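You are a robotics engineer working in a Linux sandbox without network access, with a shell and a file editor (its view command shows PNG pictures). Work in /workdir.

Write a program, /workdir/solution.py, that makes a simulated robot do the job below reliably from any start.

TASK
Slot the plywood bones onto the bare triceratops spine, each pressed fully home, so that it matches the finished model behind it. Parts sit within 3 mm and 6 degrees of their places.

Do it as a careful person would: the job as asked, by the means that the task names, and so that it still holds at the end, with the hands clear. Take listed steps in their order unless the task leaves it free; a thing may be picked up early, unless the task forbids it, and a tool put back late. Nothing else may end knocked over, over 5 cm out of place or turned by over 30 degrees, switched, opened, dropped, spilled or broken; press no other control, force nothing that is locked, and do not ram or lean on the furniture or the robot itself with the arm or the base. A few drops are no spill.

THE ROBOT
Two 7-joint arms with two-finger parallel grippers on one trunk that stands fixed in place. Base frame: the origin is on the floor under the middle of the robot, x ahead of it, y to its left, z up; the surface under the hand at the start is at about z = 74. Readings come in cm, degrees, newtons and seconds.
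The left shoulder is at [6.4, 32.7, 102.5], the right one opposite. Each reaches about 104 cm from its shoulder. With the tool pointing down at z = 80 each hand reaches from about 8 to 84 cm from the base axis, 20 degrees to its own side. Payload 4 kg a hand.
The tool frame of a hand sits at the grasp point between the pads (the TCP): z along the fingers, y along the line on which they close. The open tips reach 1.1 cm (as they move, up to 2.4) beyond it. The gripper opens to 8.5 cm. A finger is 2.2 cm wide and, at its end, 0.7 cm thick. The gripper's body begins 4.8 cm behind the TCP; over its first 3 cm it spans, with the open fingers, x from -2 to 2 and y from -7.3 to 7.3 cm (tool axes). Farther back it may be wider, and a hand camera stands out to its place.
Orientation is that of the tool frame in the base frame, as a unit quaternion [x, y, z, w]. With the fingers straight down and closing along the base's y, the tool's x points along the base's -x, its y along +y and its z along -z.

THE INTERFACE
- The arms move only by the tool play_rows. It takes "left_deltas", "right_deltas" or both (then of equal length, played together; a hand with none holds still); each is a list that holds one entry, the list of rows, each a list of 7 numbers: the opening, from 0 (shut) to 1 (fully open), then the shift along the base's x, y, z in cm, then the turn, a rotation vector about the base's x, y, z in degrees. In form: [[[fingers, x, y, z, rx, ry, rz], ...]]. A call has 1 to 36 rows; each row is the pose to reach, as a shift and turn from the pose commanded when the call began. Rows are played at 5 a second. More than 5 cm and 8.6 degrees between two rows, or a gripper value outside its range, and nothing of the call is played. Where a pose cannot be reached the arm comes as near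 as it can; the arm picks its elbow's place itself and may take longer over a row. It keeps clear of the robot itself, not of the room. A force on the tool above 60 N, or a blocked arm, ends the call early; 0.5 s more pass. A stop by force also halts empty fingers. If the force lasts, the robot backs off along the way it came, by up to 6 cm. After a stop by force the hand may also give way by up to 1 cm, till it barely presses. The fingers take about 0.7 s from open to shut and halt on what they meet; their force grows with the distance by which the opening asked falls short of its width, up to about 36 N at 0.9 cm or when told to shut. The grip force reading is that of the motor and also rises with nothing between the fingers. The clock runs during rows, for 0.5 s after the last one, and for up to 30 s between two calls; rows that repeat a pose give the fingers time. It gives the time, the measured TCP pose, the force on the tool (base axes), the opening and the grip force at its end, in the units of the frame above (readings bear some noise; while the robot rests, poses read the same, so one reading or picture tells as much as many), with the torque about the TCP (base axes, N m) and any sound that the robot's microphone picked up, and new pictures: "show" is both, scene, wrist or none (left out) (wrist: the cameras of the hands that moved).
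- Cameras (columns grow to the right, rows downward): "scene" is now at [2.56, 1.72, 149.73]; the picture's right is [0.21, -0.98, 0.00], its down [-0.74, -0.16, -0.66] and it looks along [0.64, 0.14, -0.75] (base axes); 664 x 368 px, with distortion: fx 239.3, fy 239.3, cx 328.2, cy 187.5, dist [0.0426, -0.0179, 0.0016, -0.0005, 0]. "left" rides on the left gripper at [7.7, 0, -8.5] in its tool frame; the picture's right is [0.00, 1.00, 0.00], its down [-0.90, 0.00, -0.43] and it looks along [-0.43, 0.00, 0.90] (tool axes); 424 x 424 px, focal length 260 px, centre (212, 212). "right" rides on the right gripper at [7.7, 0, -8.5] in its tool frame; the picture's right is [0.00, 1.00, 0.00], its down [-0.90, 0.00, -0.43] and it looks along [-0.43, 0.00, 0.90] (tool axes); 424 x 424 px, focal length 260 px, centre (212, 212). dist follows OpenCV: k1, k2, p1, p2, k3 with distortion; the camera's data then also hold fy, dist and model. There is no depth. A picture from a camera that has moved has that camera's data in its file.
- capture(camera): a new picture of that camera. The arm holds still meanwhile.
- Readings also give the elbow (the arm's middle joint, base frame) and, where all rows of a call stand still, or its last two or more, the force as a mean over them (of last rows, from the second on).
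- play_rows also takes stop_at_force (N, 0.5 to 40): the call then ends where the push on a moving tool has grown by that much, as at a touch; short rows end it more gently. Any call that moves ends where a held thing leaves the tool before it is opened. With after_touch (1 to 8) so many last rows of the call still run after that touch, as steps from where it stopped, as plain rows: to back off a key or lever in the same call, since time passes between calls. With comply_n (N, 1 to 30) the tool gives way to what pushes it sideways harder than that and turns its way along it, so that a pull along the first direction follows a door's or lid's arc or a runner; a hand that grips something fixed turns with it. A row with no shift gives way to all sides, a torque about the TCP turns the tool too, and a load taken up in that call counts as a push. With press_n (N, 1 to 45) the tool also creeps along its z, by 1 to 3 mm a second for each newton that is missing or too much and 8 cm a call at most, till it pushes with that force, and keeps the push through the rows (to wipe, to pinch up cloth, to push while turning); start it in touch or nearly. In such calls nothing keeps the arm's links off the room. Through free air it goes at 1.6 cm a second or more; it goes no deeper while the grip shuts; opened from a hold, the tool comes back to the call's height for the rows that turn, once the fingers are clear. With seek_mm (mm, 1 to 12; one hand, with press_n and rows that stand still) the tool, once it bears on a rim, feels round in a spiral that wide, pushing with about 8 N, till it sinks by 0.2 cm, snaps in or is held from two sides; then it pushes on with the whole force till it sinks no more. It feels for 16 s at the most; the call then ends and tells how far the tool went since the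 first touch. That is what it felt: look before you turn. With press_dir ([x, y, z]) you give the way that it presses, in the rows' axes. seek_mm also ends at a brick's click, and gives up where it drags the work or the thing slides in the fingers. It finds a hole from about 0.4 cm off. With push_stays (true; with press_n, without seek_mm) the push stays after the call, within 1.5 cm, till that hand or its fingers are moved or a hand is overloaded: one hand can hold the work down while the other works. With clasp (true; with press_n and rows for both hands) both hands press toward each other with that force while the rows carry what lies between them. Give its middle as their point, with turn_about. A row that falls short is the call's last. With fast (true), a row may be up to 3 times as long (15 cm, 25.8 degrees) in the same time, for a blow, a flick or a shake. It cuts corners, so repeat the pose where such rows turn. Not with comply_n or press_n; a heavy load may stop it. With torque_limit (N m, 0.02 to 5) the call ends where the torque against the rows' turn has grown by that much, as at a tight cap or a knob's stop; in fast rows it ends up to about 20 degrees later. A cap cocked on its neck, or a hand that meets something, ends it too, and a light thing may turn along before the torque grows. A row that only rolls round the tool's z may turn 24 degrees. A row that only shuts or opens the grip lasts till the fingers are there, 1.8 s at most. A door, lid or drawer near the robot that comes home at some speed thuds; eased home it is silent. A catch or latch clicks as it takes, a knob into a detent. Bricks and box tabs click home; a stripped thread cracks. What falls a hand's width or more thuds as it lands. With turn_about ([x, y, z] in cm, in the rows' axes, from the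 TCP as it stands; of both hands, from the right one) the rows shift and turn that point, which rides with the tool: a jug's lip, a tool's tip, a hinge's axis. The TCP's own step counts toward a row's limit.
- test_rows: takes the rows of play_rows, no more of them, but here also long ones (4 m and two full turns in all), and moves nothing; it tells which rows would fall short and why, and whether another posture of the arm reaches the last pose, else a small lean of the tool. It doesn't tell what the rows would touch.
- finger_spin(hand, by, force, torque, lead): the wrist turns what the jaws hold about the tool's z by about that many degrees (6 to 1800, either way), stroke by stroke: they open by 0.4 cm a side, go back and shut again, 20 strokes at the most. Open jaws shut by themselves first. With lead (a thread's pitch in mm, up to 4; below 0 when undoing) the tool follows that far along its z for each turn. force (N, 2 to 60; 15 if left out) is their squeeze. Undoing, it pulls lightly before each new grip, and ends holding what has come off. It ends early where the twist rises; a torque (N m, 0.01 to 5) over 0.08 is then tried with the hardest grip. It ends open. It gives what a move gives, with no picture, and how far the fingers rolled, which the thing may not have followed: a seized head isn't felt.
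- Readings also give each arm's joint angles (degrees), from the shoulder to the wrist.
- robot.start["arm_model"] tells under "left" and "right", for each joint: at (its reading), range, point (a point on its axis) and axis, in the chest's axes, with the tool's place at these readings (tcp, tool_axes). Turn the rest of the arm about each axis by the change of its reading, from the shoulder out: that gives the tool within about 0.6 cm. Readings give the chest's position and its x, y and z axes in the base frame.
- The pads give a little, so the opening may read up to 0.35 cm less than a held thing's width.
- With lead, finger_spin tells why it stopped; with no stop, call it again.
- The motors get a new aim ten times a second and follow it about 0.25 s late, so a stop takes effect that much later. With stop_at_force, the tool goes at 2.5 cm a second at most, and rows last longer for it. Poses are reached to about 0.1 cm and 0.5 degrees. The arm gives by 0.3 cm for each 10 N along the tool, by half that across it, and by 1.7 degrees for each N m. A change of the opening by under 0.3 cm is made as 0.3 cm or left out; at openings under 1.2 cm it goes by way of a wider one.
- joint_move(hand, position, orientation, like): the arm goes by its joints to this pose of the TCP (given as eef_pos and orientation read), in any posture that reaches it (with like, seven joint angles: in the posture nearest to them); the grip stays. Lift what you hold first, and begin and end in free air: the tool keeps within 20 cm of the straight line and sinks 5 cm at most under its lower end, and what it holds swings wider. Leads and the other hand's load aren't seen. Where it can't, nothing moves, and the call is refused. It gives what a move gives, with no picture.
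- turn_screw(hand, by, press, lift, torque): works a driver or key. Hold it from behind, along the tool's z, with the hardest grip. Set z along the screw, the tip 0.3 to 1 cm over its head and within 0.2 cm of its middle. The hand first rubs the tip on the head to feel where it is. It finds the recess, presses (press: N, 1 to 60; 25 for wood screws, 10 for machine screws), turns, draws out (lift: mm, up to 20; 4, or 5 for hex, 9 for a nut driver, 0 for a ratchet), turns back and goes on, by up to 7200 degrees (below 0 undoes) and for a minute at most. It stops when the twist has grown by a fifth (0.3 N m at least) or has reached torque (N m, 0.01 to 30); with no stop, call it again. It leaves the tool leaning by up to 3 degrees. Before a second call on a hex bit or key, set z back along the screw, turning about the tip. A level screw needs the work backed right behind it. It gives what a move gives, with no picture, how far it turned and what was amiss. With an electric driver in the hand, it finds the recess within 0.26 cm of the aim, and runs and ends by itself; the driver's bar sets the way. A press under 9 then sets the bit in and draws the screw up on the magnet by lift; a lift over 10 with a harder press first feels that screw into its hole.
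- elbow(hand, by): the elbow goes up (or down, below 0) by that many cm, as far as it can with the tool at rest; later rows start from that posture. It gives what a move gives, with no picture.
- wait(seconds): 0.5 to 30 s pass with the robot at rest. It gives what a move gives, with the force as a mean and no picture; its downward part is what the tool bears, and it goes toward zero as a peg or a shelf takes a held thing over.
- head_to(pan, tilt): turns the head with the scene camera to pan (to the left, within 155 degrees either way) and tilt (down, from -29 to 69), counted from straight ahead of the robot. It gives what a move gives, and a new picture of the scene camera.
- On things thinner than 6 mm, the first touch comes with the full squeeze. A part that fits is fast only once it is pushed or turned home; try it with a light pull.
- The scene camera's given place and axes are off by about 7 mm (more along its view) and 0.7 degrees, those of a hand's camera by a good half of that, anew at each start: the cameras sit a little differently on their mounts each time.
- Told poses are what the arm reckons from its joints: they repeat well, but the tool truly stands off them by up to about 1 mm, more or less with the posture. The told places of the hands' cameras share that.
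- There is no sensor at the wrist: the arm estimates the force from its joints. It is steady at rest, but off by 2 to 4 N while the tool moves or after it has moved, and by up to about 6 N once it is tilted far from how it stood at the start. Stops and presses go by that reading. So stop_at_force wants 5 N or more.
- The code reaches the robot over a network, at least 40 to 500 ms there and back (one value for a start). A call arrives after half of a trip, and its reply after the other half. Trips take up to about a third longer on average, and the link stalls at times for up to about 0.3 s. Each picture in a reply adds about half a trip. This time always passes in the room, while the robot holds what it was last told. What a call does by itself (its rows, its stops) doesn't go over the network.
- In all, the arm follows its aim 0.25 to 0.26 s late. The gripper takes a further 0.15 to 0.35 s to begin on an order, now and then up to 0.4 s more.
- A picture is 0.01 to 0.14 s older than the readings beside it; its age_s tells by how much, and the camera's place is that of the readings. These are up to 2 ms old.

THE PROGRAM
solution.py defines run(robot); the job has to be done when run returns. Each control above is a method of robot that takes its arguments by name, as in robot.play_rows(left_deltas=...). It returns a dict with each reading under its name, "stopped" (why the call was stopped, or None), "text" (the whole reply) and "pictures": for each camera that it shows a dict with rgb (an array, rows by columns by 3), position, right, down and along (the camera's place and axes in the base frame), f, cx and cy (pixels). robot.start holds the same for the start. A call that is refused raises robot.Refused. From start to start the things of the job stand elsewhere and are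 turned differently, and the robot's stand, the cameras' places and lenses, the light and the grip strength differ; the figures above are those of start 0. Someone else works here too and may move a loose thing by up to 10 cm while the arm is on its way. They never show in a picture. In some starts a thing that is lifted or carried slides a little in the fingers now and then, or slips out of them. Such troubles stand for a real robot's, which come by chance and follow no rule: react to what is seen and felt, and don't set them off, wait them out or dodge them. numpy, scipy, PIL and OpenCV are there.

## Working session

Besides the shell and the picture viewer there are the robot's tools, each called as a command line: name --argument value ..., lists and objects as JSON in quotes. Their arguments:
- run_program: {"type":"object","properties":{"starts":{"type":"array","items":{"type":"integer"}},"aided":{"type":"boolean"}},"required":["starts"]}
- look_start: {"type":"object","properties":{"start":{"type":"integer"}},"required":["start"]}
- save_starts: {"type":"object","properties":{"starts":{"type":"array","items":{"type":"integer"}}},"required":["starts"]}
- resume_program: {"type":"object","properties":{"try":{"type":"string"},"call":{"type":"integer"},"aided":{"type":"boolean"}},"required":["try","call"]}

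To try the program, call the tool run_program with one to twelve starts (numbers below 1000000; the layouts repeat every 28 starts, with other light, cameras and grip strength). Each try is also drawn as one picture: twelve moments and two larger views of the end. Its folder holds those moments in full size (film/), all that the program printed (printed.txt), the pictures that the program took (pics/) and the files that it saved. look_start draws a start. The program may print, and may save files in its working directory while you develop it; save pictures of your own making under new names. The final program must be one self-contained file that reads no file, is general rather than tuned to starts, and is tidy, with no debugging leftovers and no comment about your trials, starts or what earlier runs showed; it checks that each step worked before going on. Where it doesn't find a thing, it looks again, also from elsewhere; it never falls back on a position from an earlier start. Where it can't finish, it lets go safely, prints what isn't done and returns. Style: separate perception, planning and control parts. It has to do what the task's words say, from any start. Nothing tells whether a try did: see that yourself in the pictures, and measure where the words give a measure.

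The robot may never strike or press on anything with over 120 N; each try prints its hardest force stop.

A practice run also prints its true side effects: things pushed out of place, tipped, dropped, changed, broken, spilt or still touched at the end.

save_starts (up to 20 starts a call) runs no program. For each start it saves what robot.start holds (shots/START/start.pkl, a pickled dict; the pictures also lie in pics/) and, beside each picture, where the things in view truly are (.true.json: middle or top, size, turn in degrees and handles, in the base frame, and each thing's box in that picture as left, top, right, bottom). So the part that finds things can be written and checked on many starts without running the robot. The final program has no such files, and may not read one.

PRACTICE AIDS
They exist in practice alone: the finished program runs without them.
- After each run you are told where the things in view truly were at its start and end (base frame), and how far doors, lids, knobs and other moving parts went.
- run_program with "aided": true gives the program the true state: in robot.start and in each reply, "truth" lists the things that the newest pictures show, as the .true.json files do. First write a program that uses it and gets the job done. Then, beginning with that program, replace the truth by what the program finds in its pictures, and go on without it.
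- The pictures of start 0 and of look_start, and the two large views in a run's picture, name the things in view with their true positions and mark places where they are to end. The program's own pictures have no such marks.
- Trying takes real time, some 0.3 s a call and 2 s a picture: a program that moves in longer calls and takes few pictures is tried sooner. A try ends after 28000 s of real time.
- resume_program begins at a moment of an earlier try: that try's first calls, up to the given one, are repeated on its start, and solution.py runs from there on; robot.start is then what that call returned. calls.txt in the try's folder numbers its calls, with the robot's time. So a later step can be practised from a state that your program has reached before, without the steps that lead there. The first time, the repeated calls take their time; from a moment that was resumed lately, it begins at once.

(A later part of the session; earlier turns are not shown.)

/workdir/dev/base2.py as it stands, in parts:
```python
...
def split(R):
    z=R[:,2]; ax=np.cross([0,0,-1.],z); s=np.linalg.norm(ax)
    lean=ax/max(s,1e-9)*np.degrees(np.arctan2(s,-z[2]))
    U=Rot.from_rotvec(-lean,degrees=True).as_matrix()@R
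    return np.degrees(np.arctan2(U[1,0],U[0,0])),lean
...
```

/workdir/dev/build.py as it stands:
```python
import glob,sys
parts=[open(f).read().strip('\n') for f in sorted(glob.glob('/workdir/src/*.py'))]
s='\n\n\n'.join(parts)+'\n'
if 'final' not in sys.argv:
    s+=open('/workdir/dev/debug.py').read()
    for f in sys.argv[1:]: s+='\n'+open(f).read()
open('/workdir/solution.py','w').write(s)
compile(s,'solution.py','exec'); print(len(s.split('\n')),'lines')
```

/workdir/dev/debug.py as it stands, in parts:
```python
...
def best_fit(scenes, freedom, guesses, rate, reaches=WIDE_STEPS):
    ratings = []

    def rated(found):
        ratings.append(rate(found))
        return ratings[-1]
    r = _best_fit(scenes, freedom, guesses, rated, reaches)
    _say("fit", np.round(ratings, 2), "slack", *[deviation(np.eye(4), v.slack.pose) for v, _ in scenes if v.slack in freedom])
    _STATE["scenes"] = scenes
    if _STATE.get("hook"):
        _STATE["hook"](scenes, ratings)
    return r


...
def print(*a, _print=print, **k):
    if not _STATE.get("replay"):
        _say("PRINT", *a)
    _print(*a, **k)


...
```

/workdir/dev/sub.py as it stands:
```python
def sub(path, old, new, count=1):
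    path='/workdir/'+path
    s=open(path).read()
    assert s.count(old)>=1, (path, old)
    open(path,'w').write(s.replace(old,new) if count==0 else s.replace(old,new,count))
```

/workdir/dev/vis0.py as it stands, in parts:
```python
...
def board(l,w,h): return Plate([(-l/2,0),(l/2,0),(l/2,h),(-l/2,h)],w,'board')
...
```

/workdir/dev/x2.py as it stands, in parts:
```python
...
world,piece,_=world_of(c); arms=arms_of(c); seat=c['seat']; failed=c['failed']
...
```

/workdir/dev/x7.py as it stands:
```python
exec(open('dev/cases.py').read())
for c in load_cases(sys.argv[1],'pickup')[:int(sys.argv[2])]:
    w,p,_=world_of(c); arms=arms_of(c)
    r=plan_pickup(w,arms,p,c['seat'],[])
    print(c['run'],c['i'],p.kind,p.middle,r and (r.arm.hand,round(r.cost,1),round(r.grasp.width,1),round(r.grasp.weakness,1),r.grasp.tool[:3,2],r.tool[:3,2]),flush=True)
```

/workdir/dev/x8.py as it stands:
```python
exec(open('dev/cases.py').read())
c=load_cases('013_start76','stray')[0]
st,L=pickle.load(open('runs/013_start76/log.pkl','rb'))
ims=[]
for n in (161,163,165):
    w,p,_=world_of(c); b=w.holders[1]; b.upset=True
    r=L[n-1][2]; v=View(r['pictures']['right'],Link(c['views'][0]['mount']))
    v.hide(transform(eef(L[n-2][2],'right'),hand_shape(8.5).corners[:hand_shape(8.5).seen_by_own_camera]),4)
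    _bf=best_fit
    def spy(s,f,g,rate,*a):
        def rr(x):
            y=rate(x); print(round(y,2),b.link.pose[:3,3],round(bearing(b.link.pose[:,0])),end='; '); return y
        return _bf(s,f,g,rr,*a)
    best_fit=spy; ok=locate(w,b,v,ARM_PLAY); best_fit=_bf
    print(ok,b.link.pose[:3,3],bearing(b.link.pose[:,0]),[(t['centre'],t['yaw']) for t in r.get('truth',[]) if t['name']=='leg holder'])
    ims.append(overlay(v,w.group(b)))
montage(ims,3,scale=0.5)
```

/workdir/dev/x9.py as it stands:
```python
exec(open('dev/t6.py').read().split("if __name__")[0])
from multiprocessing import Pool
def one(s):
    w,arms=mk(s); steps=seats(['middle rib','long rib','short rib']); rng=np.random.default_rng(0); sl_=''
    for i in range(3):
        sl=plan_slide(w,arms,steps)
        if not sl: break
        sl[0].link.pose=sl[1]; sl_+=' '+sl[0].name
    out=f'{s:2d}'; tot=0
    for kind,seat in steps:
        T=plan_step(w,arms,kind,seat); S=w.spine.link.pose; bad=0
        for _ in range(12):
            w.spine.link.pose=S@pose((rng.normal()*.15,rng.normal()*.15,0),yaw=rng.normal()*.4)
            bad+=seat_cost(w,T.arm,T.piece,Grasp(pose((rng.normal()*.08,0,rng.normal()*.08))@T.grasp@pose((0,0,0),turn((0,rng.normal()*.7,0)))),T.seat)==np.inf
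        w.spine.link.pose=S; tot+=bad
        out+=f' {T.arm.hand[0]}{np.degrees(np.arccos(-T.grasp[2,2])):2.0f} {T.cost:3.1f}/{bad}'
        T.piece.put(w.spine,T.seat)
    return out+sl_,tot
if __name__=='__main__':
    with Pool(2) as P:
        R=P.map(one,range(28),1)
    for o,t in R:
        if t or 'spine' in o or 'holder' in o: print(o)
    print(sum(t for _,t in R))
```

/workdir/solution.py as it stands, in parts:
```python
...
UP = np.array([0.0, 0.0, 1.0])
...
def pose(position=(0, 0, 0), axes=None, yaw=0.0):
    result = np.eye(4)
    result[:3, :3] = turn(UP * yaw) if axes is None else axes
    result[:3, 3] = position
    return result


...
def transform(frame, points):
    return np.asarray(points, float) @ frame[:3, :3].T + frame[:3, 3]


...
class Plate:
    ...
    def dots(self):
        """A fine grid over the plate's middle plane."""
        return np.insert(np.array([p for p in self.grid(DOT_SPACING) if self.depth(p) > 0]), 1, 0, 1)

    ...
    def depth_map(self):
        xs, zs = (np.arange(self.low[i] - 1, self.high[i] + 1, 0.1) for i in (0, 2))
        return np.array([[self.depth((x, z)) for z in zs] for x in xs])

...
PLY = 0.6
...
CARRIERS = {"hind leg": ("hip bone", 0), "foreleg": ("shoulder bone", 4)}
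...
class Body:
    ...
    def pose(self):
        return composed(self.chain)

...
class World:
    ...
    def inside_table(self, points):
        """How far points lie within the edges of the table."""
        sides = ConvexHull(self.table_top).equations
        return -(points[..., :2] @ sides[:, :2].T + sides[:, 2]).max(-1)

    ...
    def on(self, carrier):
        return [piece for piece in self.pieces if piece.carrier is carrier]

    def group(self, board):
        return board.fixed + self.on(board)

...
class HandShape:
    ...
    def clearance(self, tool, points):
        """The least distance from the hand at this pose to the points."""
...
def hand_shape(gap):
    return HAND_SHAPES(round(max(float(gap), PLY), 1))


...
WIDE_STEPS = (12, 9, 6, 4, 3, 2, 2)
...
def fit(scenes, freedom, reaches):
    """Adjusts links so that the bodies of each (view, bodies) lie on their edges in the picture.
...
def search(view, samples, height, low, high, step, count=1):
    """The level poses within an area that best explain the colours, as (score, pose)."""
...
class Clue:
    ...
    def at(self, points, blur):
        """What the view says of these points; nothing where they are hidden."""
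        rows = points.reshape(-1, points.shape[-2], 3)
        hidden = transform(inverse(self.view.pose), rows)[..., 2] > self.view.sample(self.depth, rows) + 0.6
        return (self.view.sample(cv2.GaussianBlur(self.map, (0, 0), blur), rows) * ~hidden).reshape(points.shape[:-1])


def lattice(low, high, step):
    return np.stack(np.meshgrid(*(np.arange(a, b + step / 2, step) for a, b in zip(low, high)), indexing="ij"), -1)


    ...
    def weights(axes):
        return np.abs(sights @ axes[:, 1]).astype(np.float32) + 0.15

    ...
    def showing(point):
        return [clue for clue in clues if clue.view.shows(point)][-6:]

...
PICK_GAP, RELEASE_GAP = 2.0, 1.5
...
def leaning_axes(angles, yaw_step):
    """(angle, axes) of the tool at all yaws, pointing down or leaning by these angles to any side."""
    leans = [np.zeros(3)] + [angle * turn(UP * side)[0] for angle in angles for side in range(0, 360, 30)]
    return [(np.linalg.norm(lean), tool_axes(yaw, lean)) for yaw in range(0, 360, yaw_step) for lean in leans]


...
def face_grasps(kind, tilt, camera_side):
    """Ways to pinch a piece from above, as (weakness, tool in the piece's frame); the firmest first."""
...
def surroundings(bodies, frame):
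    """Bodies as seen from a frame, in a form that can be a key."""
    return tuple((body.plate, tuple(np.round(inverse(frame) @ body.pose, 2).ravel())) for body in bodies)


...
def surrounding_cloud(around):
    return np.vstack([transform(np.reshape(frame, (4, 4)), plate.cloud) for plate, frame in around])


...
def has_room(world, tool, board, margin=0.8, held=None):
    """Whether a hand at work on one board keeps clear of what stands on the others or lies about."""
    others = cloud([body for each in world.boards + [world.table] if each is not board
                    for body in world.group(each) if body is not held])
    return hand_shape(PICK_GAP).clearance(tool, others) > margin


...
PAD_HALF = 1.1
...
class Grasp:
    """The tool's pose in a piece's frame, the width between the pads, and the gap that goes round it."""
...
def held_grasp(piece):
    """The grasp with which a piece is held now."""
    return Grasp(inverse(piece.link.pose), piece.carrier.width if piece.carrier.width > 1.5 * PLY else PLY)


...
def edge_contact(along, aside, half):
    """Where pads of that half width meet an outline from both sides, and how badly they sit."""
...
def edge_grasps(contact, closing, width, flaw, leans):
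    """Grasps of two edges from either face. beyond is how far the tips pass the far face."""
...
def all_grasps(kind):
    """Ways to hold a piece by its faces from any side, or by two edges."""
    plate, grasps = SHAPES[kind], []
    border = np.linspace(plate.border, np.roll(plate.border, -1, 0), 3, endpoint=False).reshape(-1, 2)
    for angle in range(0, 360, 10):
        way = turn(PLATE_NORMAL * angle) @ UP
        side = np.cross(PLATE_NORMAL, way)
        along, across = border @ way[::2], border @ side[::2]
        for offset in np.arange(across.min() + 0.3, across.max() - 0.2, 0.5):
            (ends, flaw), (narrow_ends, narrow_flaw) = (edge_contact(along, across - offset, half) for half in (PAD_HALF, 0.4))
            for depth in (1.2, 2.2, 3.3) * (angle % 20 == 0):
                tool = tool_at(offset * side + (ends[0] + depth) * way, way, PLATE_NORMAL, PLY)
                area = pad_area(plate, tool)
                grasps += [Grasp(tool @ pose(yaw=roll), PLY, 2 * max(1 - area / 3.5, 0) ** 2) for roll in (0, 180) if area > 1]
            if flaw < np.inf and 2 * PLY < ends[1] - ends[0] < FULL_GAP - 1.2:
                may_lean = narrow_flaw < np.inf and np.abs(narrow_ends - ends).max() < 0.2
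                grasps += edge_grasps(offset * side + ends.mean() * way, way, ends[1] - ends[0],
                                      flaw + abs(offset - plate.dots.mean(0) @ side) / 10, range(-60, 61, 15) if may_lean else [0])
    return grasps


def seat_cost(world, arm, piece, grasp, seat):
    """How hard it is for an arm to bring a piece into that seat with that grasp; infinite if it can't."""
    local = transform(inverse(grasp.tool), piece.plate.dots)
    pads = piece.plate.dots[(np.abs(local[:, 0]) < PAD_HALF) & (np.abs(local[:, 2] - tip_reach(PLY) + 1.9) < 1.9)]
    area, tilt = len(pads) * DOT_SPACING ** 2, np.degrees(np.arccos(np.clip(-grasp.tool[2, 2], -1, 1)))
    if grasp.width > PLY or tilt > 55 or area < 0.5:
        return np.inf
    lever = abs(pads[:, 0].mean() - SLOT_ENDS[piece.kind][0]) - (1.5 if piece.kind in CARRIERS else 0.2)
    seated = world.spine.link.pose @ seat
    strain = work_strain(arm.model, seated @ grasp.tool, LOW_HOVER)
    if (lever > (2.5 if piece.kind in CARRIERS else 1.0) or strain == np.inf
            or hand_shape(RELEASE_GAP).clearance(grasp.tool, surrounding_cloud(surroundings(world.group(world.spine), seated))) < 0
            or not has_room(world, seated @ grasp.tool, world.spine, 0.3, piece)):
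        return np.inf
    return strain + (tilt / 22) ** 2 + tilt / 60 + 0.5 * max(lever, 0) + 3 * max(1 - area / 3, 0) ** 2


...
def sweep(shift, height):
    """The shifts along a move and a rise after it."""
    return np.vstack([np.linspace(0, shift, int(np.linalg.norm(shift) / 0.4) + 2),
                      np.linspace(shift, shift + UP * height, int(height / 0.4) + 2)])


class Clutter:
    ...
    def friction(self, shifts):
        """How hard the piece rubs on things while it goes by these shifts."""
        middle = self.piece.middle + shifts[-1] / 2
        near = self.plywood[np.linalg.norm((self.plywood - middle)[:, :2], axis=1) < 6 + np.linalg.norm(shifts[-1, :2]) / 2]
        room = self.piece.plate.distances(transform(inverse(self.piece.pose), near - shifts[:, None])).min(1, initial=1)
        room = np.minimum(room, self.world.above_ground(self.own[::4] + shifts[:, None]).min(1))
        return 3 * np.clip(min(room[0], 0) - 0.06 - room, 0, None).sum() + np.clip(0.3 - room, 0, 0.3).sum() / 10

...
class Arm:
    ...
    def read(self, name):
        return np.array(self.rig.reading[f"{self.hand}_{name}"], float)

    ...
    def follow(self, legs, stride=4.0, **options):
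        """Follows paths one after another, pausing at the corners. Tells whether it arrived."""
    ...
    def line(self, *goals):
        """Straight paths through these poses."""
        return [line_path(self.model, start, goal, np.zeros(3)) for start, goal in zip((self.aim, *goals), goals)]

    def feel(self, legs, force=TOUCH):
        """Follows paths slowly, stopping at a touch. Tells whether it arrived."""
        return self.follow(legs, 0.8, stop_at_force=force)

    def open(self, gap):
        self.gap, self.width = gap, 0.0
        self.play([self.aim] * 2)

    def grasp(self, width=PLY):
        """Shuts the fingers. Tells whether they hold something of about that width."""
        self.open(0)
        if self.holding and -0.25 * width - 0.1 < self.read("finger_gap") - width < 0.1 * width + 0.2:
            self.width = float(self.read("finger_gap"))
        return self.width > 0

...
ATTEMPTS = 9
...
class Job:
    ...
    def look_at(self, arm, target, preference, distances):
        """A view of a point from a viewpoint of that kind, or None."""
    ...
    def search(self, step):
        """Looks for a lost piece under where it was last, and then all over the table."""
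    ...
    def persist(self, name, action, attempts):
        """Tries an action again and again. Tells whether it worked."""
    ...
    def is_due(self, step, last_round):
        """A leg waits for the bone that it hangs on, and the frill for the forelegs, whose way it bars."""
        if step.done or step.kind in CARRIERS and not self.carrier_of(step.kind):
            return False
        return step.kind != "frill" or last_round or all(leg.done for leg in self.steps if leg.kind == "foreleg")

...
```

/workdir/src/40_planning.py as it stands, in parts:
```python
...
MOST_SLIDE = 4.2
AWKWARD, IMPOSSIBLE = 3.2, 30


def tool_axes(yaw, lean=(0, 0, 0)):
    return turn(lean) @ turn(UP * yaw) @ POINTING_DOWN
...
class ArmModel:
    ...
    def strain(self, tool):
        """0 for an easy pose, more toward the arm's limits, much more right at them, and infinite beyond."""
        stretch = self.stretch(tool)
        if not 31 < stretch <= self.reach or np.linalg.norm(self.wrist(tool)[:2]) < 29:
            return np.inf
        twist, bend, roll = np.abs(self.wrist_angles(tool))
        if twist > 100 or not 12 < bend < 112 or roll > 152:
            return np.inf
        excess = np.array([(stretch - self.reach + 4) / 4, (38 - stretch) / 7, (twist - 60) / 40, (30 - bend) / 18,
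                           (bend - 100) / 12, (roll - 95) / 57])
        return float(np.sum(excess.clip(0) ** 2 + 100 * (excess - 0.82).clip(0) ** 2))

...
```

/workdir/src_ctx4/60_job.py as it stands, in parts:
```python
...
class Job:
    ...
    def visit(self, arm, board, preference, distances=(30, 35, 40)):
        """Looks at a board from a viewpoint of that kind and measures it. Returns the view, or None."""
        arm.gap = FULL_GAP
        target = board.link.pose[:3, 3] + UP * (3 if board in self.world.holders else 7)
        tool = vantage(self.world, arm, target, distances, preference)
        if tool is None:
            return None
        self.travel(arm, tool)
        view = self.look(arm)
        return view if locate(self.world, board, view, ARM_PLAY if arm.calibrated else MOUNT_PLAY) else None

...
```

```bash
cd /workdir && cat src/36_strays.py
```

```text
# How each colour looks beside the table's, as (log red/green, log blue/green, log brightness):
# its middle, how far light and shade move it either way, and its scatter.
LOOKS = {"rim": ((0.34, -0.42, -0.3), (0.07, -0.12, -0.3), (0.045, 0.07, 0.22)),
         "brown": ((0.41, -0.5, -0.12), (0.08, -0.09, -0.38), (0.04, 0.05, 0.2)),
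         "pale": ((0.05, -0.19, 0.5), (0.08, -0.15, -0.37), (0.035, 0.05, 0.22)),
         "yellow": ((0.21, -0.95, 0.25), (0.08, -0.18, -0.35), (0.06, 0.12, 0.28)),
         "orange": ((0.53, -0.65, 0.0), (0.17, -0.15, -0.45), (0.06, 0.1, 0.24)),
         "green": ((-0.26, -0.55, 0.1), (0.04, -0.1, -0.5), (0.1, 0.11, 0.3)),
         "blue": ((-0.36, 0.33, 0.0), (0.14, -0.09, -0.3), (0.1, 0.1, 0.38))}
SCATTER = {"table": (0.03, 0.035, 0.25), "wood": (0.04, 0.05, 0.2), "grey": (0.04, 0.06, 1), "ply": (0.07, 0.1, 0.35)}
STRAY_STEPS = (7, 5, 4, 3, 2, 2)
CERTAIN = 0.62
OVEREXPOSED = 232


def nearest_shade(shade, colour):
    """The shade of that colour which comes nearest to this one."""
    middle, way, scatter = (np.array(values, np.float32) for values in LOOKS[colour])
    share = ((shade - middle) / scatter ** 2) @ way / ((way / scatter) ** 2).sum()
    return middle + np.clip(share, -1, 1)[..., None] * way


def unclipped(view, colour):
    """The view's shades, with overexposed channels set as that colour would have them."""
    brightest = np.subtract(*LOOKS[colour][:2], dtype=np.float32)
    tint = np.insert(brightest[:2], 1, 0)
    logs = np.insert(view.shade[..., :2], 1, 0, 2) + view.shade[..., 2:]
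    clipped = (view.rgb > OVEREXPOSED) & (colour not in ("rim", "brown"))
    red, green, blue = np.moveaxis(np.where(clipped, (logs - tint).max(2, keepdims=True) + tint, logs), 2, 0)
    return np.dstack([red - green, blue - green, np.where(clipped.any(2), brightest[2], green)])


def colour_cost(view, colour):
    shade, scatter = unclipped(view, colour), np.float32(LOOKS[colour][2])
    return (((shade - nearest_shade(shade, colour)) / scatter) ** 2).sum(2) + 2 * np.log(scatter.prod()) + 1.5


class Clue:
    """For each pixel of a view, how strongly it speaks for (1) or against (-1) a stray piece."""

    def __init__(self, world, view, piece):
        self.view, bodies = view, world.bodies()
        labels, nearness = (image[1::FINE, 1::FINE] for image in render(view, bodies))
        pixels = np.stack(np.meshgrid(*map(np.arange, view.mask.shape[::-1])), -1)
        rays = np.insert((pixels - view.centre) / view.focal, 2, 1, -1) @ view.pose[:3, :3].T
        to_table = (view.pose[2, 3] - TABLE_HEIGHT) / np.maximum(-rays[..., 2], 1e-3)
        self.depth = np.minimum(to_table, 1 / np.maximum(nearness, 1e-4)).astype(np.float32)
        counts = (view.mask > 0) & ((labels > 0) | (world.inside_table(view.pose[:3, 3] + rays * to_table[..., None]) > 1.5))

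        expected, scatter = np.zeros_like(view.shade), np.zeros_like(view.shade) + np.float32(SCATTER["table"])
        for label in np.unique(labels[counts]):
            here = labels == label
            shade, plate = np.median(view.shade[here & counts], 0), bodies[(int(label) - 1) // FACES].plate
            if label and plate.colour in LOOKS:
                expected[here] = nearest_shade(shade, plate.rim if label % FACES else plate.colour)
                scatter[here] = SCATTER["ply"]
            else:
                expected[here], scatter[here] = shade, SCATTER[plate.colour if label else "table"]
        near = np.ones((5, 5), np.uint8)
        scatter = cv2.dilate(scatter, near)
        off = view.shade - np.clip(view.shade, cv2.erode(expected, near), cv2.dilate(expected, near))
        surprise = np.minimum(((off / scatter) ** 2).sum(2), 16)
        face, rim = (np.clip((surprise + 2 * np.log(scatter.prod(2)) - colour_cost(view, colour)) / 6, -1, 1)
                     for colour in (piece.plate.colour, "rim"))
        self.map = (np.maximum(face, np.minimum(np.maximum(rim, surprise / 4 - 3.8), 0.3)) * counts).astype(np.float32)

    def at(self, points, blur):
        """What the view says of these points; nothing where they are hidden."""
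        rows = points.reshape(-1, points.shape[-2], 3)
        hidden = transform(inverse(self.view.pose), rows)[..., 2] > self.view.sample(self.depth, rows) + 0.6
        return (self.view.sample(cv2.GaussianBlur(self.map, (0, 0), blur), rows) * ~hidden).reshape(points.shape[:-1])


def lattice(low, high, step):
    return np.stack(np.meshgrid(*(np.arange(a, b + step / 2, step) for a, b in zip(low, high)), indexing="ij"), -1)


def likely_places(world, clues, lost_at):
    """The few places over the table to which the clues point most."""
    points = lattice((*world.table_top.min(0), TABLE_HEIGHT + 0.6), (*world.table_top.max(0), TABLE_HEIGHT + 15), 0.8)
    said = np.array([clue.at(points, 1.0) for clue in clues])
    total = said.sum(0).clip(0)
    agreed = (2 * total / np.maximum(np.abs(said).sum(0), 1) - 1).clip(0) * total * said.max(0) ** 2
    score = gaussian_filter(agreed, 2, mode="constant")
    score /= 1 + np.linalg.norm(points[..., :2] - lost_at[:2], axis=-1) / 25
    for _ in range(3):
        best = np.unravel_index(score.argmax(), score.shape)
        if score[best] > 0.01:
            yield points[best]
        score[np.linalg.norm(points - points[best], axis=-1) < 6] = 0


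@functools.cache
def attitudes(symmetric):
    """Rotations that cover all the ways in which a plate may lie, in groups with the same normal."""
    groups = []
    for slope in np.arange(0, 91 if symmetric else 181, 15):
        for side in np.linspace(0, 360, int(24 * np.sin(np.radians(slope))) + 1, endpoint=False):
            tipped = turn(UP * side) @ turn((90 + slope, 0, 0))
            groups.append([tipped @ turn((0, spin, 0)) for spin in range(0, 360, 12)])
    return np.array(groups)


def stray_guesses(world, clues, piece, place):
    """The poses near a place in which a piece best covers what the clues show, the best first."""
    step, reach, pad = 0.4, 11, 14
    points = lattice(place - step * (reach + pad), place + step * (reach + pad), step)
    buried = world.above_ground(points) < -0.2
    volumes = np.array([np.where(buried, -1, clue.at(points, 1.5)) for clue in clues], np.float32)
    sights = np.array([unit(place - clue.view.pose[:3, 3]) for clue in clues])
    spots = np.insert(piece.plate.inner_points(0.55), 1, 0, 1) - piece.plate.middle

    def weights(axes):
        return np.abs(sights @ axes[:, 1]).astype(np.float32) + 0.15

    def score(frame):
        cells = ((transform(frame, spots) - points[0, 0, 0]) / step).T
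        return weights(frame[:3, :3]) @ [map_coordinates(volume, cells, order=1).mean() for volume in volumes]

    rough = []
    for group in attitudes(piece.kind not in CARRIERS):
        windows = np.lib.stride_tricks.sliding_window_view(np.tensordot(weights(group[0]), volumes, 1), (2 * reach + 1,) * 3)
        for axes in group:
            sums = windows[tuple((np.round(spots @ axes.T / step).astype(int) + pad).T)].sum(0)
            best = np.array(np.unravel_index(sums.argmax(), sums.shape))
            rough.append((sums.max(), pose(points[tuple(best + pad)], axes)))
    guesses = []
    for frame in distinct(piece.kind, rough, 16):
        for size in (1, 1, 0.5, 0.5, 0.25):
            for move in np.vstack([np.eye(6), -np.eye(6)]) * size:
                frame = max(frame, frame @ pose(0.3 * move[:3], turn(6 * move[3:])), key=score)
        guesses.append((score(frame), frame))
    return [(score(frame), frame @ pose(-piece.plate.middle)) for frame in distinct(piece.kind, guesses, 7)]


def outline_guesses(board, views, piece):
    """The poses, flat on a board, in which a bone's outline best follows edges in the views; its colour may pass for wood."""
    step, top, plate = 0.15, board.fixed[0], piece.plate
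    points = transform(top.pose, lattice(top.plate.high * (-1, -1, 1) - (4, 4, -PLY), top.plate.high + (4, 4, PLY), step)[:, :, 0])
    tensor = 0
    for view in views:
        image = view.sample(np.log(cv2.GaussianBlur(view.rgb, (0, 0), 0.7) + 3), points)
        gx, gy = (cv2.Sobel(image, cv2.CV_32F, *order) for order in ((0, 1), (1, 0)))
        xx, xy, yy = (gx * gx).sum(2), (gx * gy).sum(2), (gy * gy).sum(2)
        tensor += np.array([xx - yy, 2 * xy]) * view.sample(view.mask, points) / (xx + yy + 0.1)
    sides = np.roll(plate.border, -1, 0) - plate.border
    rated = []
    for yaw in range(0, 360, 4):
        axes = turn(UP * yaw) @ turn((90, 0, 0))
        flat, reach = axes[:2, ::2], int(np.linalg.norm(plate.high - plate.middle) / step) + 2
        cells = np.round((plate.border + sides / 2 - plate.middle[::2]) @ flat.T / step).astype(int) + reach
        doubled = -((sides @ flat.T) @ (1, 1j)) ** 2 / np.linalg.norm(sides, axis=1)
        kernels = np.zeros((2, 2 * reach + 1, 2 * reach + 1), np.float32)
        kernels[:, cells[:, 0], cells[:, 1]] = doubled.real, doubled.imag
        score = sum(cv2.filter2D(layer, -1, kernel, borderType=cv2.BORDER_CONSTANT) for layer, kernel in zip(tensor, kernels))
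        best = np.unravel_index(score.argmax(), score.shape)
        rated.append((score[best], pose(points[best] - UP * PLY / 2, top.pose[:3, :3] @ axes) @ pose(-plate.middle)))
    return distinct(piece.kind, rated, 2)


def distinct(kind, rated, count):
    """The best of the rated poses that are not alike."""
    kept = []
    for _, frame in sorted(rated, key=lambda entry: -entry[0]):
        if len(kept) == count:
            break
        if not any(np.all(np.array(separation(same, old)) < (1, 22)) for old in kept for same in equivalents(kind, frame)):
            kept.append(frame)
    return kept


def locate_stray(world, piece, clues, lost_at, usual):
    """Puts a lost piece where the clues most suggest that it lies. Returns how well its edges bear that out.

    usual are poses into which it may have dropped straight down.
    """
    def showing(point):
        return [clue for clue in clues if clue.view.shows(point)][-6:]

    def scenes(guess):
        piece.link.pose, views = guess, [clue.view for clue in showing(transform(guess, piece.plate.middle))]
        return [(view.around(piece.middle, 8), world.bodies() + [piece]) for view in views if len(views) > 1]

    def fitted(guess, whatever_colour=SURE):
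        seen = scenes(guess)
        found = fit(seen, {piece.link: LOOSE_PLAY, **{view.slack: PAIR_PLAY for view, _ in seen}}, STRAY_STEPS)
        rating, face = support(found, [piece]), transform(piece.pose, piece.plate.dots[::7])
        if seen and rating < whatever_colour:
            rating *= min(1 + 0.6 * np.mean([clue.at(face, 1.0) for clue in showing(transform(guess, piece.plate.middle))]), 1)
        amount = sum(edges.agreement().sum() for edges in found if edges.body is piece)
        for view, _ in seen:
            view.slack.pose = np.eye(4)
        return rating * amount, rating, piece.link.pose

    def glance(guess):
        return support([edges for scene in scenes(guess) for edges in match(*scene, 3)], [piece])

    rough = [(score / (2 + rank), guess) for rank, place in enumerate(likely_places(world, clues, lost_at))
             if len(showing(place)) > 1 for score, guess in stray_guesses(world, showing(place), piece, place)]
    best = 0, 0, piece.link.pose
    for guess in distinct(piece.kind, rough, 10) + usual:
        if best[1] < CERTAIN:
            best = max(best, fitted(guess), key=by_first)
    for board in [*world.holders, world.spine]:
        views = [clue.view for clue in showing(board.link.pose[:3, 3])]
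        if best[1] < SURE and len(views) > 1 and piece.kind not in CARRIERS:
            best = max(best, *(fitted(guess, FAIR) for guess in outline_guesses(board, views, piece)), key=by_first)
    if piece.kind == "frill" and 0.2 < best[1] < CERTAIN:
        middle = transform(best[2], piece.plate.middle)
        spun = [turned_about(best[2], best[2][:3, 1] * angle, middle) for angle in range(15, 360, 15)]
        best = max(best, *map(fitted, sorted(spun, key=glance)[-3:]), key=by_first)
    _, rating, piece.link.pose = best
    return rating
```

```bash
cd /workdir && for r in 011 012 013 014; do echo $r; grep -h "PRINT" runs/${r}_*/trace.txt | sed 's/PRINT [^:]*: //' | grep "suit\|met some\|not seen to be\|not snapped\|not go into" | sort | uniq -c; done; python3 - <<'E'
import ast,re,collections
src=open('/workdir/solution.py').read(); t=ast.parse(src)
names=collections.Counter()
for n in ast.walk(t):
    if isinstance(n,ast.Name) and isinstance(n.ctx,ast.Load): names[n.id]+=1
    if isinstance(n,ast.Attribute) and isinstance(n.ctx,ast.Load): names[n.attr]+=1
for n in ast.walk(t):
    if isinstance(n,(ast.FunctionDef,ast.ClassDef)) and not names[n.name] and not n.name.startswith('__'): print('unused def',n.name)
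    if isinstance(n,ast.Name) and isinstance(n.ctx,ast.Store) and not names[n.id]: print('unused name',n.id,n.lineno)
    if isinstance(n,ast.Attribute) and isinstance(n.ctx,ast.Store) and not names[n.attr]: print('unused attr',n.attr,n.lineno)
    if isinstance(n,(ast.Import,ast.ImportFrom)):
        for a in n.names:
            if not names[a.asname or a.name]: print('unused import',a.name)
    if isinstance(n,ast.FunctionDef):
        used={m.id for m in ast.walk(n) if isinstance(m,ast.Name) and isinstance(m.ctx,ast.Load)}
        for a in n.args.args:
            if a.arg not in used and a.arg not in('self','_'): print('unused arg',n.name,a.arg)
        for m in ast.walk(n):
            if isinstance(m,ast.Name) and isinstance(m.ctx,ast.Store) and m.id not in used and m.id!='_': print('unused local',n.name,m.id)
print(max(map(len,src.split('\n'))), sum(len(l)>125 for l in src.split('\n')))
print([l for l in src.split('\n') if re.search(r'truth|open\(|pickle|trial|start \d|debug',l) and 'arm.open' not in l and 'self.open' not in l])
E
```

```text
011
      4 it does not go into its slot
      1 it is not seen to be home
     23 it met something on its way down
012
      6 it has not snapped home
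      5 it is not seen to be home
      2 the grasp does not suit its seat
013
      2 the grasp does not suit its seat
014
      9 the grasp does not suit its seat
unused local search score
unused local search score
unused name NARROW_STEPS 461
unused local get_clear attempt
unused local prepare attempt
unused local make_room attempt
unused local take attempt
unused local regrasp attempt
unused local hover attempt
unused local insert attempt
unused local insert look
unused name _ 773
unused name _ 1010
unused name _ 720
unused name _ 794
unused name _ 822
unused name _ 859
unused name _ 1088
unused name _ 1136
unused name _ 2067
unused name _ 1115
unused name _ 1681
unused name _ 1681
unused name _ 762
unused name _ 770
unused name _ 770
unused name _ 880
unused name _ 881
unused name _ 1661
unused name _ 1731
unused name _ 763
unused name _ 766
unused name _ 766
unused name _ 1110
unused name _ 1520
unused name _ 1690
unused name _ 1813
unused name _ 229
unused name _ 759
unused name _ 759
unused name _ 1691
136 22
['    def open(self, gap):', '        taker.open(grasp.gap)', '        leaver.open((held if leaver is giver else grasp).gap)']
```

```bash
cd /workdir && grep -n "reaches\|NARROW" src/*.py; awk 'length>124 {print FILENAME":"FNR": "$0}' src/*.py; for f in runs/01[23]_*/trace.txt; do grep -B14 -H "PRINT.*does not suit" $f | grep "grip \|PRINT\|hover\|holds" | cut -c1-170; done
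```

```text
src/30_perception.py:9:NARROW_STEPS = (4, 3, 2, 2)
src/30_perception.py:257:def fit(scenes, freedom, reaches):
src/30_perception.py:266:    for reach in reaches:
src/35_estimation.py:15:def best_fit(scenes, freedom, guesses, rate, reaches=WIDE_STEPS):
src/35_estimation.py:24:        rating = rate(fit(scenes, freedom, reaches))
src/10_geometry.py:118:         cells = np.round((points[..., ::2] - self.low[::2] + 1) / 0.1).astype(int).clip(0, np.array(self.depth_map.shape) - 1)
src/30_perception.py:72:         (x0, y0), (x1, y1) = np.clip(middle - reach, 0, size - 20).astype(int), np.clip(middle + reach, 20, size).astype(int)
src/30_perception.py:294:             for x, y in itertools.product(np.linspace(0.7 - length, length - 0.7, 9), np.linspace(0.7 - width, width - 0.7, 5)):
src/36_strays.py:48:         counts = (view.mask > 0) & ((labels > 0) | (world.inside_table(view.pose[:3, 3] + rays * to_table[..., None]) > 1.5))
src/36_strays.py:122:         windows = np.lib.stride_tricks.sliding_window_view(np.tensordot(weights(group[0]), volumes, 1), (2 * reach + 1,) * 3)
src/36_strays.py:137:     """The poses, flat on a board, in which a bone's outline best follows edges in the views; its colour may pass for wood."""
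src/36_strays.py:139:     points = transform(top.pose, lattice(top.plate.high * (-1, -1, 1) - (4, 4, -PLY), top.plate.high + (4, 4, PLY), step)[:, :, 0])
src/36_strays.py:155:         score = sum(cv2.filter2D(layer, -1, kernel, borderType=cv2.BORDER_CONSTANT) for layer, kernel in zip(tensor, kernels))
src/36_strays.py:189:             rating *= min(1 + 0.6 * np.mean([clue.at(face, 1.0) for clue in showing(transform(guess, piece.plate.middle))]), 1)
src/40_planning.py:120:         count = int(max(np.linalg.norm(last - first) / spacing, np.hypot(swing, np.linalg.norm(last_lean - lean)) / 1.8)) + 1
src/40_planning.py:381:             yield from (piece.link.pose @ tool for piece in world.on(board) for _, tool in face_grasps(piece.kind, tilt, side)[:1])
src/45_regrasping.py:62:             (ends, flaw), (narrow_ends, narrow_flaw) = (edge_contact(along, across - offset, half) for half in (PAD_HALF, 0.4))
src/45_regrasping.py:66:                 grasps += [Grasp(tool @ pose(yaw=roll), PLY, 2 * max(1 - area / 3.5, 0) ** 2) for roll in (0, 180) if area > 1]
src/45_regrasping.py:70:                                       flaw + abs(offset - plate.dots.mean(0) @ side) / 10, range(-60, 61, 15) if may_lean else [0])
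src/45_regrasping.py:85:             or hand_shape(RELEASE_GAP).clearance(grasp.tool, surrounding_cloud(surroundings(world.group(world.spine), seated))) < 0
src/45_regrasping.py:147:              if taker.shape.lowest(tool) > CEILING - 3 and giver.shape.clearance(giver.aim, transform(tool, taker.shape.cloud)) > 2.5]
src/45_regrasping.py:174:         opposed = sorted(all_grasps(self.piece.kind), key=lambda grasp: grasp.weakness + (ways @ grasp.tool[:3, 2] + 0.2).clip(0).sum())
src/45_regrasping.py:175:         usable = (grasp for grasp in opposed[:600:3] if hands_fit(held, grasp) and any(hands_fit(grasp, final) for final in finals))
src/45_regrasping.py:201:         self.plywood, self.blocks = (points[np.linalg.norm(points - piece.middle, axis=1) < 38] for points in (plywood, blocks))
src/45_regrasping.py:219:         return next((shift for shift in np.outer((2.5, 0, 5, 9), -tool[:3, 2]) if self.passable(arm, gap, tool, shift, also)), None)
src/45_regrasping.py:231:         ways = [turn(UP * side) @ (np.cos(slope), 0, np.sin(slope)) for side in range(0, 360, 20) for slope in (0.1, 0.5, 1.0)]
src/45_regrasping.py:234:         return sorted(((self.friction(sweep(shift, self.rise)) + np.linalg.norm(shift) / 15, shift) for shift in shifts), key=by_first)
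src/45_regrasping.py:300:     options = [((lean / 20) ** 2, pose(top - tip_reach(0) * axes[:, 2], axes)) for lean, axes in leaning_axes((10, 20, 30, 40), 30)]
src/60_job.py:97:         view = self.look_at(arm, board.link.pose[:3, 3] + UP * (3 if board in self.world.holders else 7), preference, distances)
src/60_job.py:255:             place = next((place for place in places if all(np.linalg.norm((place - old)[:2]) > 7 for old in examined)), None)
src/60_job.py:327:         return piece.seat is not None and seat_cost(self.world, piece.carrier, piece, held_grasp(piece), piece.seat) < np.inf
src/60_job.py:347:         if taker.follow(taker.line(tool @ pose((0, 0, -5.5))), 2.0) and taker.feel(taker.line(tool)) and taker.grasp(grasp.width):
src/60_job.py:559:             if self.is_due(step, last_round) and not self.persist(step.kind, functools.partial(self.advance, step), ATTEMPTS):
runs/012_start62/trace.txt-  > hover  right hind leg
runs/012_start62/trace.txt-      grip [-0.26 -0.01 -0.54  0.01  3.71  0.01] mounted [ 0.2  0.  -0.1] [ 0.  0. -0.]
runs/012_start62/trace.txt:PRINT hind leg: the grasp does not suit its seat
runs/012_start67/trace.txt-  > hover  left middle rib
runs/012_start67/trace.txt-      grip [ 0.14  0.05 -1.23 -0.11 -0.15 -0.03] mounted [0.1 0.1 0. ] [0.1 0.1 0. ]
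runs/012_start67/trace.txt:PRINT middle rib: the grasp does not suit its seat
runs/013_start75/trace.txt-      grip [ 0.1  -0.02 -0.62 -0.06  0.45  0.07] mounted [-0.2  0.  -0. ] [ 0.   0.  -0.1]
runs/013_start75/trace.txt:PRINT hind leg: the grasp does not suit its seat
runs/013_start82/trace.txt-  > hover  right long rib
runs/013_start82/trace.txt-      grip [ 0.08  0.03  0.09 -0.09  0.11  0.03] mounted [-0.1 -0.  -0.1] [-0.1  0.  -0. ]
runs/013_start82/trace.txt:PRINT long rib: the grasp does not suit its seat
```

```bash
cd /workdir && python3 - <<'E'
exec(open('dev/sub.py').read())
g,p,e,s,pl,r,j=['src/'+n+'.py' for n in ('10_geometry','30_perception','35_estimation','36_strays','40_planning','45_regrasping','60_job')]
sub(p,'NARROW_STEPS = (4, 3, 2, 2)\n','')
sub(e,'rate, reaches=WIDE_STEPS):','rate):'); sub(e,'fit(scenes, freedom, reaches))','fit(scenes, freedom, WIDE_STEPS))')
sub('dev/debug.py','rate, reaches=WIDE_STEPS):','rate):'); sub('dev/debug.py','guesses, rated, reaches)','guesses, rated)')
sub(g,'''0.1).astype(int).clip(0, np.array(self.depth_map.shape) - 1)
''','''0.1).astype(int)
        cells = cells.clip(0, np.array(self.depth_map.shape) - 1)
''')
sub(p,'''        (x0, y0), (x1, y1) = np.clip(middle - reach, 0, size - 20).astype(int), np.clip(middle + reach, 20, size).astype(int)
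''','''        x0, y0 = np.clip(middle - reach, 0, size - 20).astype(int)
        x1, y1 = np.clip(middle + reach, 20, size).astype(int)
''')
sub(p,'''            for x, y in itertools.product(np.linspace(0.7 - length, length - 0.7, 9), np.linspace(0.7 - width, width - 0.7, 5)):
''','''            for x, y in itertools.product(np.linspace(-1, 1, 9) * (length - 0.7), np.linspace(-1, 1, 5) * (width - 0.7)):
''')
sub(s,'''        counts = (view.mask > 0) & ((labels > 0) | (world.inside_table(view.pose[:3, 3] + rays * to_table[..., None]) > 1.5))
''','''        on_table = world.inside_table(view.pose[:3, 3] + rays * to_table[..., None]) > 1.5
        counts = (view.mask > 0) & ((labels > 0) | on_table)
''')
sub(s,'''        windows = np.lib.stride_tricks.sliding_window_view(np.tensordot(weights(group[0]), volumes, 1), (2 * reach + 1,) * 3)
''','''        volume = np.tensordot(weights(group[0]), volumes, 1)
        windows = np.lib.stride_tricks.sliding_window_view(volume, (2 * reach + 1,) * 3)
''')
sub(s,'''    """The poses, flat on a board, in which a bone's outline best follows edges in the views; its colour may pass for wood."""''',
'''    """The poses, flat on a board, in which a bone's outline best follows edges; its colour may pass for wood."""''')
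sub(s,'''    points = transform(top.pose, lattice(top.plate.high * (-1, -1, 1) - (4, 4, -PLY), top.plate.high + (4, 4, PLY), step)[:, :, 0])
''','''    corner = top.plate.high + (4, 4, PLY)
    points = transform(top.pose, lattice(corner * (-1, -1, 1), corner, step)[:, :, 0])
''')
sub(s,'''        score = sum(cv2.filter2D(layer, -1, kernel, borderType=cv2.BORDER_CONSTANT) for layer, kernel in zip(tensor, kernels))
''','''        score = sum(cv2.filter2D(layer, -1, kernel, borderType=cv2.BORDER_CONSTANT)
                    for layer, kernel in zip(tensor, kernels))
''')
sub(s,'''            rating *= min(1 + 0.6 * np.mean([clue.at(face, 1.0) for clue in showing(transform(guess, piece.plate.middle))]), 1)
''','''            colour = np.mean([clue.at(face, 1.0) for clue in showing(transform(guess, piece.plate.middle))])
            rating *= min(1 + 0.6 * colour, 1)
''')
sub(pl,'''        count = int(max(np.linalg.norm(last - first) / spacing, np.hypot(swing, np.linalg.norm(last_lean - lean)) / 1.8)) + 1
''','''        turning = np.hypot(swing, np.linalg.norm(last_lean - lean))
        count = int(max(np.linalg.norm(last - first) / spacing, turning / 1.8)) + 1
''')
sub(pl,'''tool for piece in world.on(board) for _, tool in face_grasps(piece.kind, tilt, side)[:1])''','''tool for piece in world.on(board)
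                        for _, tool in face_grasps(piece.kind, tilt, side)[:1])''')
sub(r,'''            (ends, flaw), (narrow_ends, narrow_flaw) = (edge_contact(along, across - offset, half) for half in (PAD_HALF, 0.4))
''','''            ends, flaw = edge_contact(along, across - offset, PAD_HALF)
            narrow_ends, narrow_flaw = edge_contact(along, across - offset, 0.4)
''')
sub(r,'''                grasps += [Grasp(tool @ pose(yaw=roll), PLY, 2 * max(1 - area / 3.5, 0) ** 2) for roll in (0, 180) if area > 1]
''','''                if area > 1:
                    grasps += [Grasp(tool @ pose(yaw=roll), PLY, 2 * max(1 - area / 3.5, 0) ** 2) for roll in (0, 180)]
''')
sub(r,'''                grasps += edge_grasps(offset * side + ends.mean() * way, way, ends[1] - ends[0],
                                      flaw + abs(offset - plate.dots.mean(0) @ side) / 10, range(-60, 61, 15) if may_lean else [0])
''','''                off_centre = abs(offset - plate.dots.mean(0) @ side)
                grasps += edge_grasps(offset * side + ends.mean() * way, way, ends[1] - ends[0], flaw + off_centre / 10,
                                      range(-60, 61, 15) if may_lean else [0])
''')
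sub(r,'''    if (lever > (2.5 if piece.kind in CARRIERS else 1.0) or strain == np.inf
            or hand_shape(RELEASE_GAP).clearance(grasp.tool, surrounding_cloud(surroundings(world.group(world.spine), seated))) < 0
            or not has_room(world, seated @ grasp.tool, world.spine, 0.3, piece)):
        return np.inf
''','''    if lever > (2.5 if piece.kind in CARRIERS else 1.0) or strain == np.inf:
        return np.inf
    around = surrounding_cloud(surroundings(world.group(world.spine), seated))
    if (hand_shape(RELEASE_GAP).clearance(grasp.tool, around) < 0
            or not has_room(world, seated @ grasp.tool, world.spine, 0.3, piece)):
        return np.inf
''')
sub(r,'''CEILING - 3 and giver.shape''','''CEILING - 3
             and giver.shape''')
sub(r,'''        opposed = sorted(all_grasps(self.piece.kind), key=lambda''','''        opposed = sorted(all_grasps(self.piece.kind),
                         key=lambda''')
sub(r,'''opposed[:600:3] if hands_fit''','''opposed[:600:3]
                  if hands_fit''')
sub(r,'''< 38] for points in (plywood, blocks))''','''< 38]
                                     for points in (plywood, blocks))''')
sub(r,'''        return next((shift for shift in np.outer((2.5, 0, 5, 9), -tool[:3, 2]) if self.passable''','''        shifts = np.outer((2.5, 0, 5, 9), -tool[:3, 2])
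        return next((shift for shift in shifts if self.passable''')
sub(r,'''np.sin(slope)) for side in range(0, 360, 20) for slope''','''np.sin(slope))
                for side in range(0, 360, 20) for slope''')
sub(r,'''        return sorted(((self.friction(sweep(shift, self.rise)) + np.linalg.norm(shift) / 15, shift) for shift in shifts), key=by_first)
''','''        costs = [self.friction(sweep(shift, self.rise)) + np.linalg.norm(shift) / 15 for shift in shifts]
        return sorted(zip(costs, shifts), key=by_first)
''')
sub(r,'''axes[:, 2], axes)) for lean, axes in leaning_axes((10, 20, 30, 40), 30)]''','''axes[:, 2], axes))
               for lean, axes in leaning_axes((10, 20, 30, 40), 30)]''')
sub(j,'''        view = self.look_at(arm, board.link.pose[:3, 3] + UP * (3 if board in self.world.holders else 7), preference, distances)
''','''        target = board.link.pose[:3, 3] + UP * (3 if board in self.world.holders else 7)
        view = self.look_at(arm, target, preference, distances)
''')
sub(j,'''            place = next((place for place in places if all(np.linalg.norm((place - old)[:2]) > 7 for old in examined)), None)
''','''            fresh = (place for place in places if all(np.linalg.norm((place - old)[:2]) > 7 for old in examined))
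            place = next(fresh, None)
''')
sub(j,'''        return piece.seat is not None and seat_cost(self.world, piece.carrier, piece, held_grasp(piece), piece.seat) < np.inf
''','''        return (piece.seat is not None
                and seat_cost(self.world, piece.carrier, piece, held_grasp(piece), piece.seat) < np.inf)
''')
sub(j,'''        if taker.follow(taker.line(tool @ pose((0, 0, -5.5))), 2.0) and taker.feel(taker.line(tool)) and taker.grasp(grasp.width):
''','''        if (taker.follow(taker.line(tool @ pose((0, 0, -5.5))), 2.0) and taker.feel(taker.line(tool))
                and taker.grasp(grasp.width)):
''')
sub(j,'''            if self.is_due(step, last_round) and not self.persist(step.kind, functools.partial(self.advance, step), ATTEMPTS):
''','''            action = functools.partial(self.advance, step)
            if self.is_due(step, last_round) and not self.persist(step.kind, action, ATTEMPTS):
''')
E
export OMP_NUM_THREADS=1 OPENBLAS_NUM_THREADS=1; python3 dev/build.py final; awk 'length>124' solution.py | wc -l; python3 dev/x8.py; timeout 300 python3 dev/x7.py '013_start82' 6 | cut -c1-200; cat dev/v5.py | head -30
```

```text
2675 lines
0
0.36 [ 72.11 -33.79  74.  ] -110; 0.93 [ 73.63 -28.7   74.01] -127; True [ 73.63 -28.7   74.01] -127.08191615302425 [([73.7, -28.6, 74.9], -127.0)]
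0.29 [ 72.27 -33.8   74.  ] -109; 0.93 [ 73.62 -28.7   74.  ] -127; True [ 73.62 -28.7   74.  ] -126.98079378708952 [([73.7, -28.6, 74.9], -127.0)]
0.36 [ 71.84 -33.62  74.  ] -111; 0.92 [ 73.58 -28.75  74.  ] -127; True [ 73.58 -28.75  74.  ] -126.90500602028992 [([73.7, -28.6, 74.9], -127.0)]
013_start82 1 foreleg [59.68 -8.94 77.01] ('right', np.float64(2.3), np.float64(1.7), np.float64(0.7), array([ 0., -1., -0.]), array([ 0.05,  0.01, -1.  ]))
013_start82 7 long rib [61.57 20.87 74.49] ('right', np.float64(6.0), np.float64(7.1), np.float64(3.6), array([-0.13, -0.97, -0.22]), array([ 0.27,  0.01, -0.96]))
013_start82 9 long rib [ 45.07 -45.68  78.11] None
013_start82 11 long rib [ 46.51 -40.61  74.24] ('right', np.float64(2.9), np.float64(5.9), np.float64(1.0), array([ 0., -1., -0.]), array([ 0.01, -0.01, -1.  ]))
013_start82 13 short rib [37.22 38.06 75.79] ('left', np.float64(2.2), 0.6, 0, array([-0.98,  0.  ,  0.17]), array([-0.28,  0.13, -0.95]))
013_start82 15 frill [55.13 17.75 76.97] ('left', np.float64(1.6), 0.6, 0, array([-0.98,  0.  , -0.17]), array([ 0.03, -0.06, -1.  ]))
exec(open('dev/drops.py').read())
import os
from multiprocessing import Pool
KNOWN=pickle.load(open('dev/known.pkl','rb')) if os.path.exists('dev/known.pkl') else {}
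NS=eval(os.environ.get('NS','(5,)'))
def scene(k):
    r=RECS[k]; w,views=restore(r); w.table.found=True
    for j in range(k):
        if RECS[j]['run']==r['run'] and j in KNOWN: w.pieces.append(Piece(RECS[j]['kind'],w.table,KNOWN[j]))
    p=Piece(r['kind'],w.table,pose()); w.pieces.append(p)
    return r,w,views,p
def one(k):
    cv2.setNumThreads(1)
    r,w,views,p=scene(k); t=time.time(); true=np.array(r['true']['centre'])
    out=f"{k:2d} {r['kind']:13s}"
    for n in NS:
        p.put(w.nowhere,pose()); u=locate_stray(w,p,[Clue(w,v,p) for v in views[:n]],r['last'][:3,3],[w.spine.link.pose@f for kk,f in seats(('middle rib','long rib','short rib')) if kk==p.kind and not any(np.allclose(q.link.pose[:3,3],f[:3,3],atol=1) for q in w.on(w.spine))][:1]); g=p.link.pose
        out+=f" | {u:.2f} {np.linalg.norm(transform(g,p.plate.middle)-true):4.1f} {np.degrees(np.arccos(g[2,2]))-r['true']['tilt']:4.0f} {time.time()-t:2.0f}s"; t=time.time()
    near=[v.around(true,8) for v in views]; best=(0,0,g)
    return out,best[2],[cv2.resize(overlay(v,w.bodies()+[p]),(300,300),interpolation=cv2.INTER_AREA) for v in near[:5]]
if __name__=='__main__':
    ks=list(map(int,sys.argv[1:])) or range(len(RECS)); ims=[]
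    with Pool(2) as P:
        for k,(o,g,im) in zip(ks,P.imap(one,ks)):
            print(o,flush=True); ims+=im+[im[0]*0]*(5-len(im))
            if np.linalg.norm(transform(g,SHAPES[RECS[k]['kind']].middle)-RECS[k]['true']['centre'])<.6: KNOWN[k]=g
    pickle.dump(KNOWN,open('dev/known.pkl','wb'))
    montage(ims[:30],5)
```

```bash
cd /workdir && export OMP_NUM_THREADS=1 OPENBLAS_NUM_THREADS=1 && python3 - <<'E'
exec(open('dev/sub.py').read())
sub('src/40_planning.py','''        return float(np.sum(excess.clip(0) ** 2 + 100 * (excess - 0.82).clip(0) ** 2))''','''        return float(np.sum(excess.clip(0) ** 2 + 3 * (1 + (excess - 1) / LIMIT_MARGINS).clip(0) ** 2))''')
sub('src/40_planning.py','AWKWARD, IMPOSSIBLE = 3.2, 30\n','AWKWARD, IMPOSSIBLE = 3.2, 30\n# For each of an arm\'s limits, the share of the way there that is kept free for what later measurements change.\nLIMIT_MARGINS = np.array([0.18, 0.06, 0.04, 0.08, 0.1, 0.03])\n')
E
timeout 300 python3 dev/x7.py '013_start82' 2 | cut -c1-200; python3 dev/x9.py | grep -v "/0 r 0 0.2/1" | tail -16
```

```text
013_start82 1 foreleg [59.68 -8.94 77.01] ('right', np.float64(2.3), np.float64(1.7), np.float64(0.7), array([ 0., -1., -0.]), array([ 0.05,  0.01, -1.  ]))
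013_start82 7 long rib [61.57 20.87 74.49] ('right', np.float64(6.0), np.float64(7.1), np.float64(3.6), array([-0.13, -0.97, -0.22]), array([ 0.27,  0.01, -0.96]))
 1 l 0 -0.0/0 l 0 0.1/0 r 0 0.1/0 r 0 0.1/1 r 0 0.2/1 r 0 0.2/0 l 0 0.0/0 l 0 -0.0/0 l 0 0.1/0 r 0 0.0/0
 4 r 0 -0.0/0 r 0 0.1/0 r 0 0.1/0 r 0 0.1/1 r 0 0.8/1 r 0 0.5/0 l10 0.4/0 l10 0.7/0 r10 0.7/0 l25 2.6/0
 6 l 0 -0.0/0 l 0 -0.0/0 r10 1.4/0 r 5 0.6/0 r 0 0.3/1 r 0 0.4/0 l 0 0.0/0 l 0 -0.0/0 l 0 0.1/0 l 0 -0.0/0
 7 l 0 -0.0/0 l 5 0.2/0 r 0 0.1/0 r 0 0.1/1 r 5 1.1/1 r 5 1.4/0 l 0 0.0/0 l 0 0.1/0 l 5 0.2/0 l 5 0.3/0
 9 l 0 -0.0/0 l 5 0.4/0 l30 2.5/0 r10 1.9/0 r 5 0.5/0 r 0 0.4/0 l 0 0.1/0 l 5 0.1/0 l 5 0.2/0 l10 0.4/0 spine
10 l10 0.4/0 l 5 0.2/0 r15 2.7/0 r10 1.8/0 r 0 0.6/1 r 0 0.7/0 l 5 0.4/0 l 5 0.3/0 l 5 0.2/0 l 5 0.1/0 bone holder spine
14 l 0 0.1/0 l15 0.8/0 l15 0.8/0 r 0 0.3/0 r 5 0.4/0 r 0 0.2/0 l 5 0.1/0 l 5 0.4/0 l10 0.5/0 l20 1.2/0 spine leg holder
16 r15 1.1/0 l 0 -0.0/0 r 0 0.1/0 r 0 0.2/0 r 0 0.3/1 r 0 0.4/0 r25 2.1/0 l15 1.4/0 l 5 0.4/0 l 0 -0.0/0
17 l 0 -0.0/0 l 0 -0.0/0 r 0 0.2/0 r 0 0.2/0 r 0 0.3/1 r 0 0.5/0 l 0 0.0/0 l 0 -0.0/0 l 0 0.1/0 l 0 0.0/0
21 l15 1.1/0 l 0 -0.0/0 r 0 0.1/0 r 0 0.1/0 r 0 0.3/1 r 0 0.5/0 l10 0.4/0 l 5 0.7/0 l 0 0.1/0 l 0 -0.0/0
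23 l 5 0.1/0 l 5 0.2/0 r 0 0.1/0 r 0 0.4/1 r 5 1.3/1 r10 2.9/1 l 5 0.1/0 l10 0.7/0 l 5 0.2/0 l 5 0.1/0 spine
26 l10 0.4/0 l 0 -0.0/0 r15 2.6/0 r15 2.9/1 r 0 0.3/1 r 0 0.4/0 l 5 0.3/0 l 5 0.1/0 l 0 0.1/0 l 0 -0.0/0 spine
27 l 0 0.1/0 l 5 0.2/0 r 0 0.1/0 r 0 0.1/1 r10 2.3/0 r10 2.5/0 l 0 0.0/0 l 0 0.0/0 l 5 0.2/0 l10 0.3/0 spine
31
```

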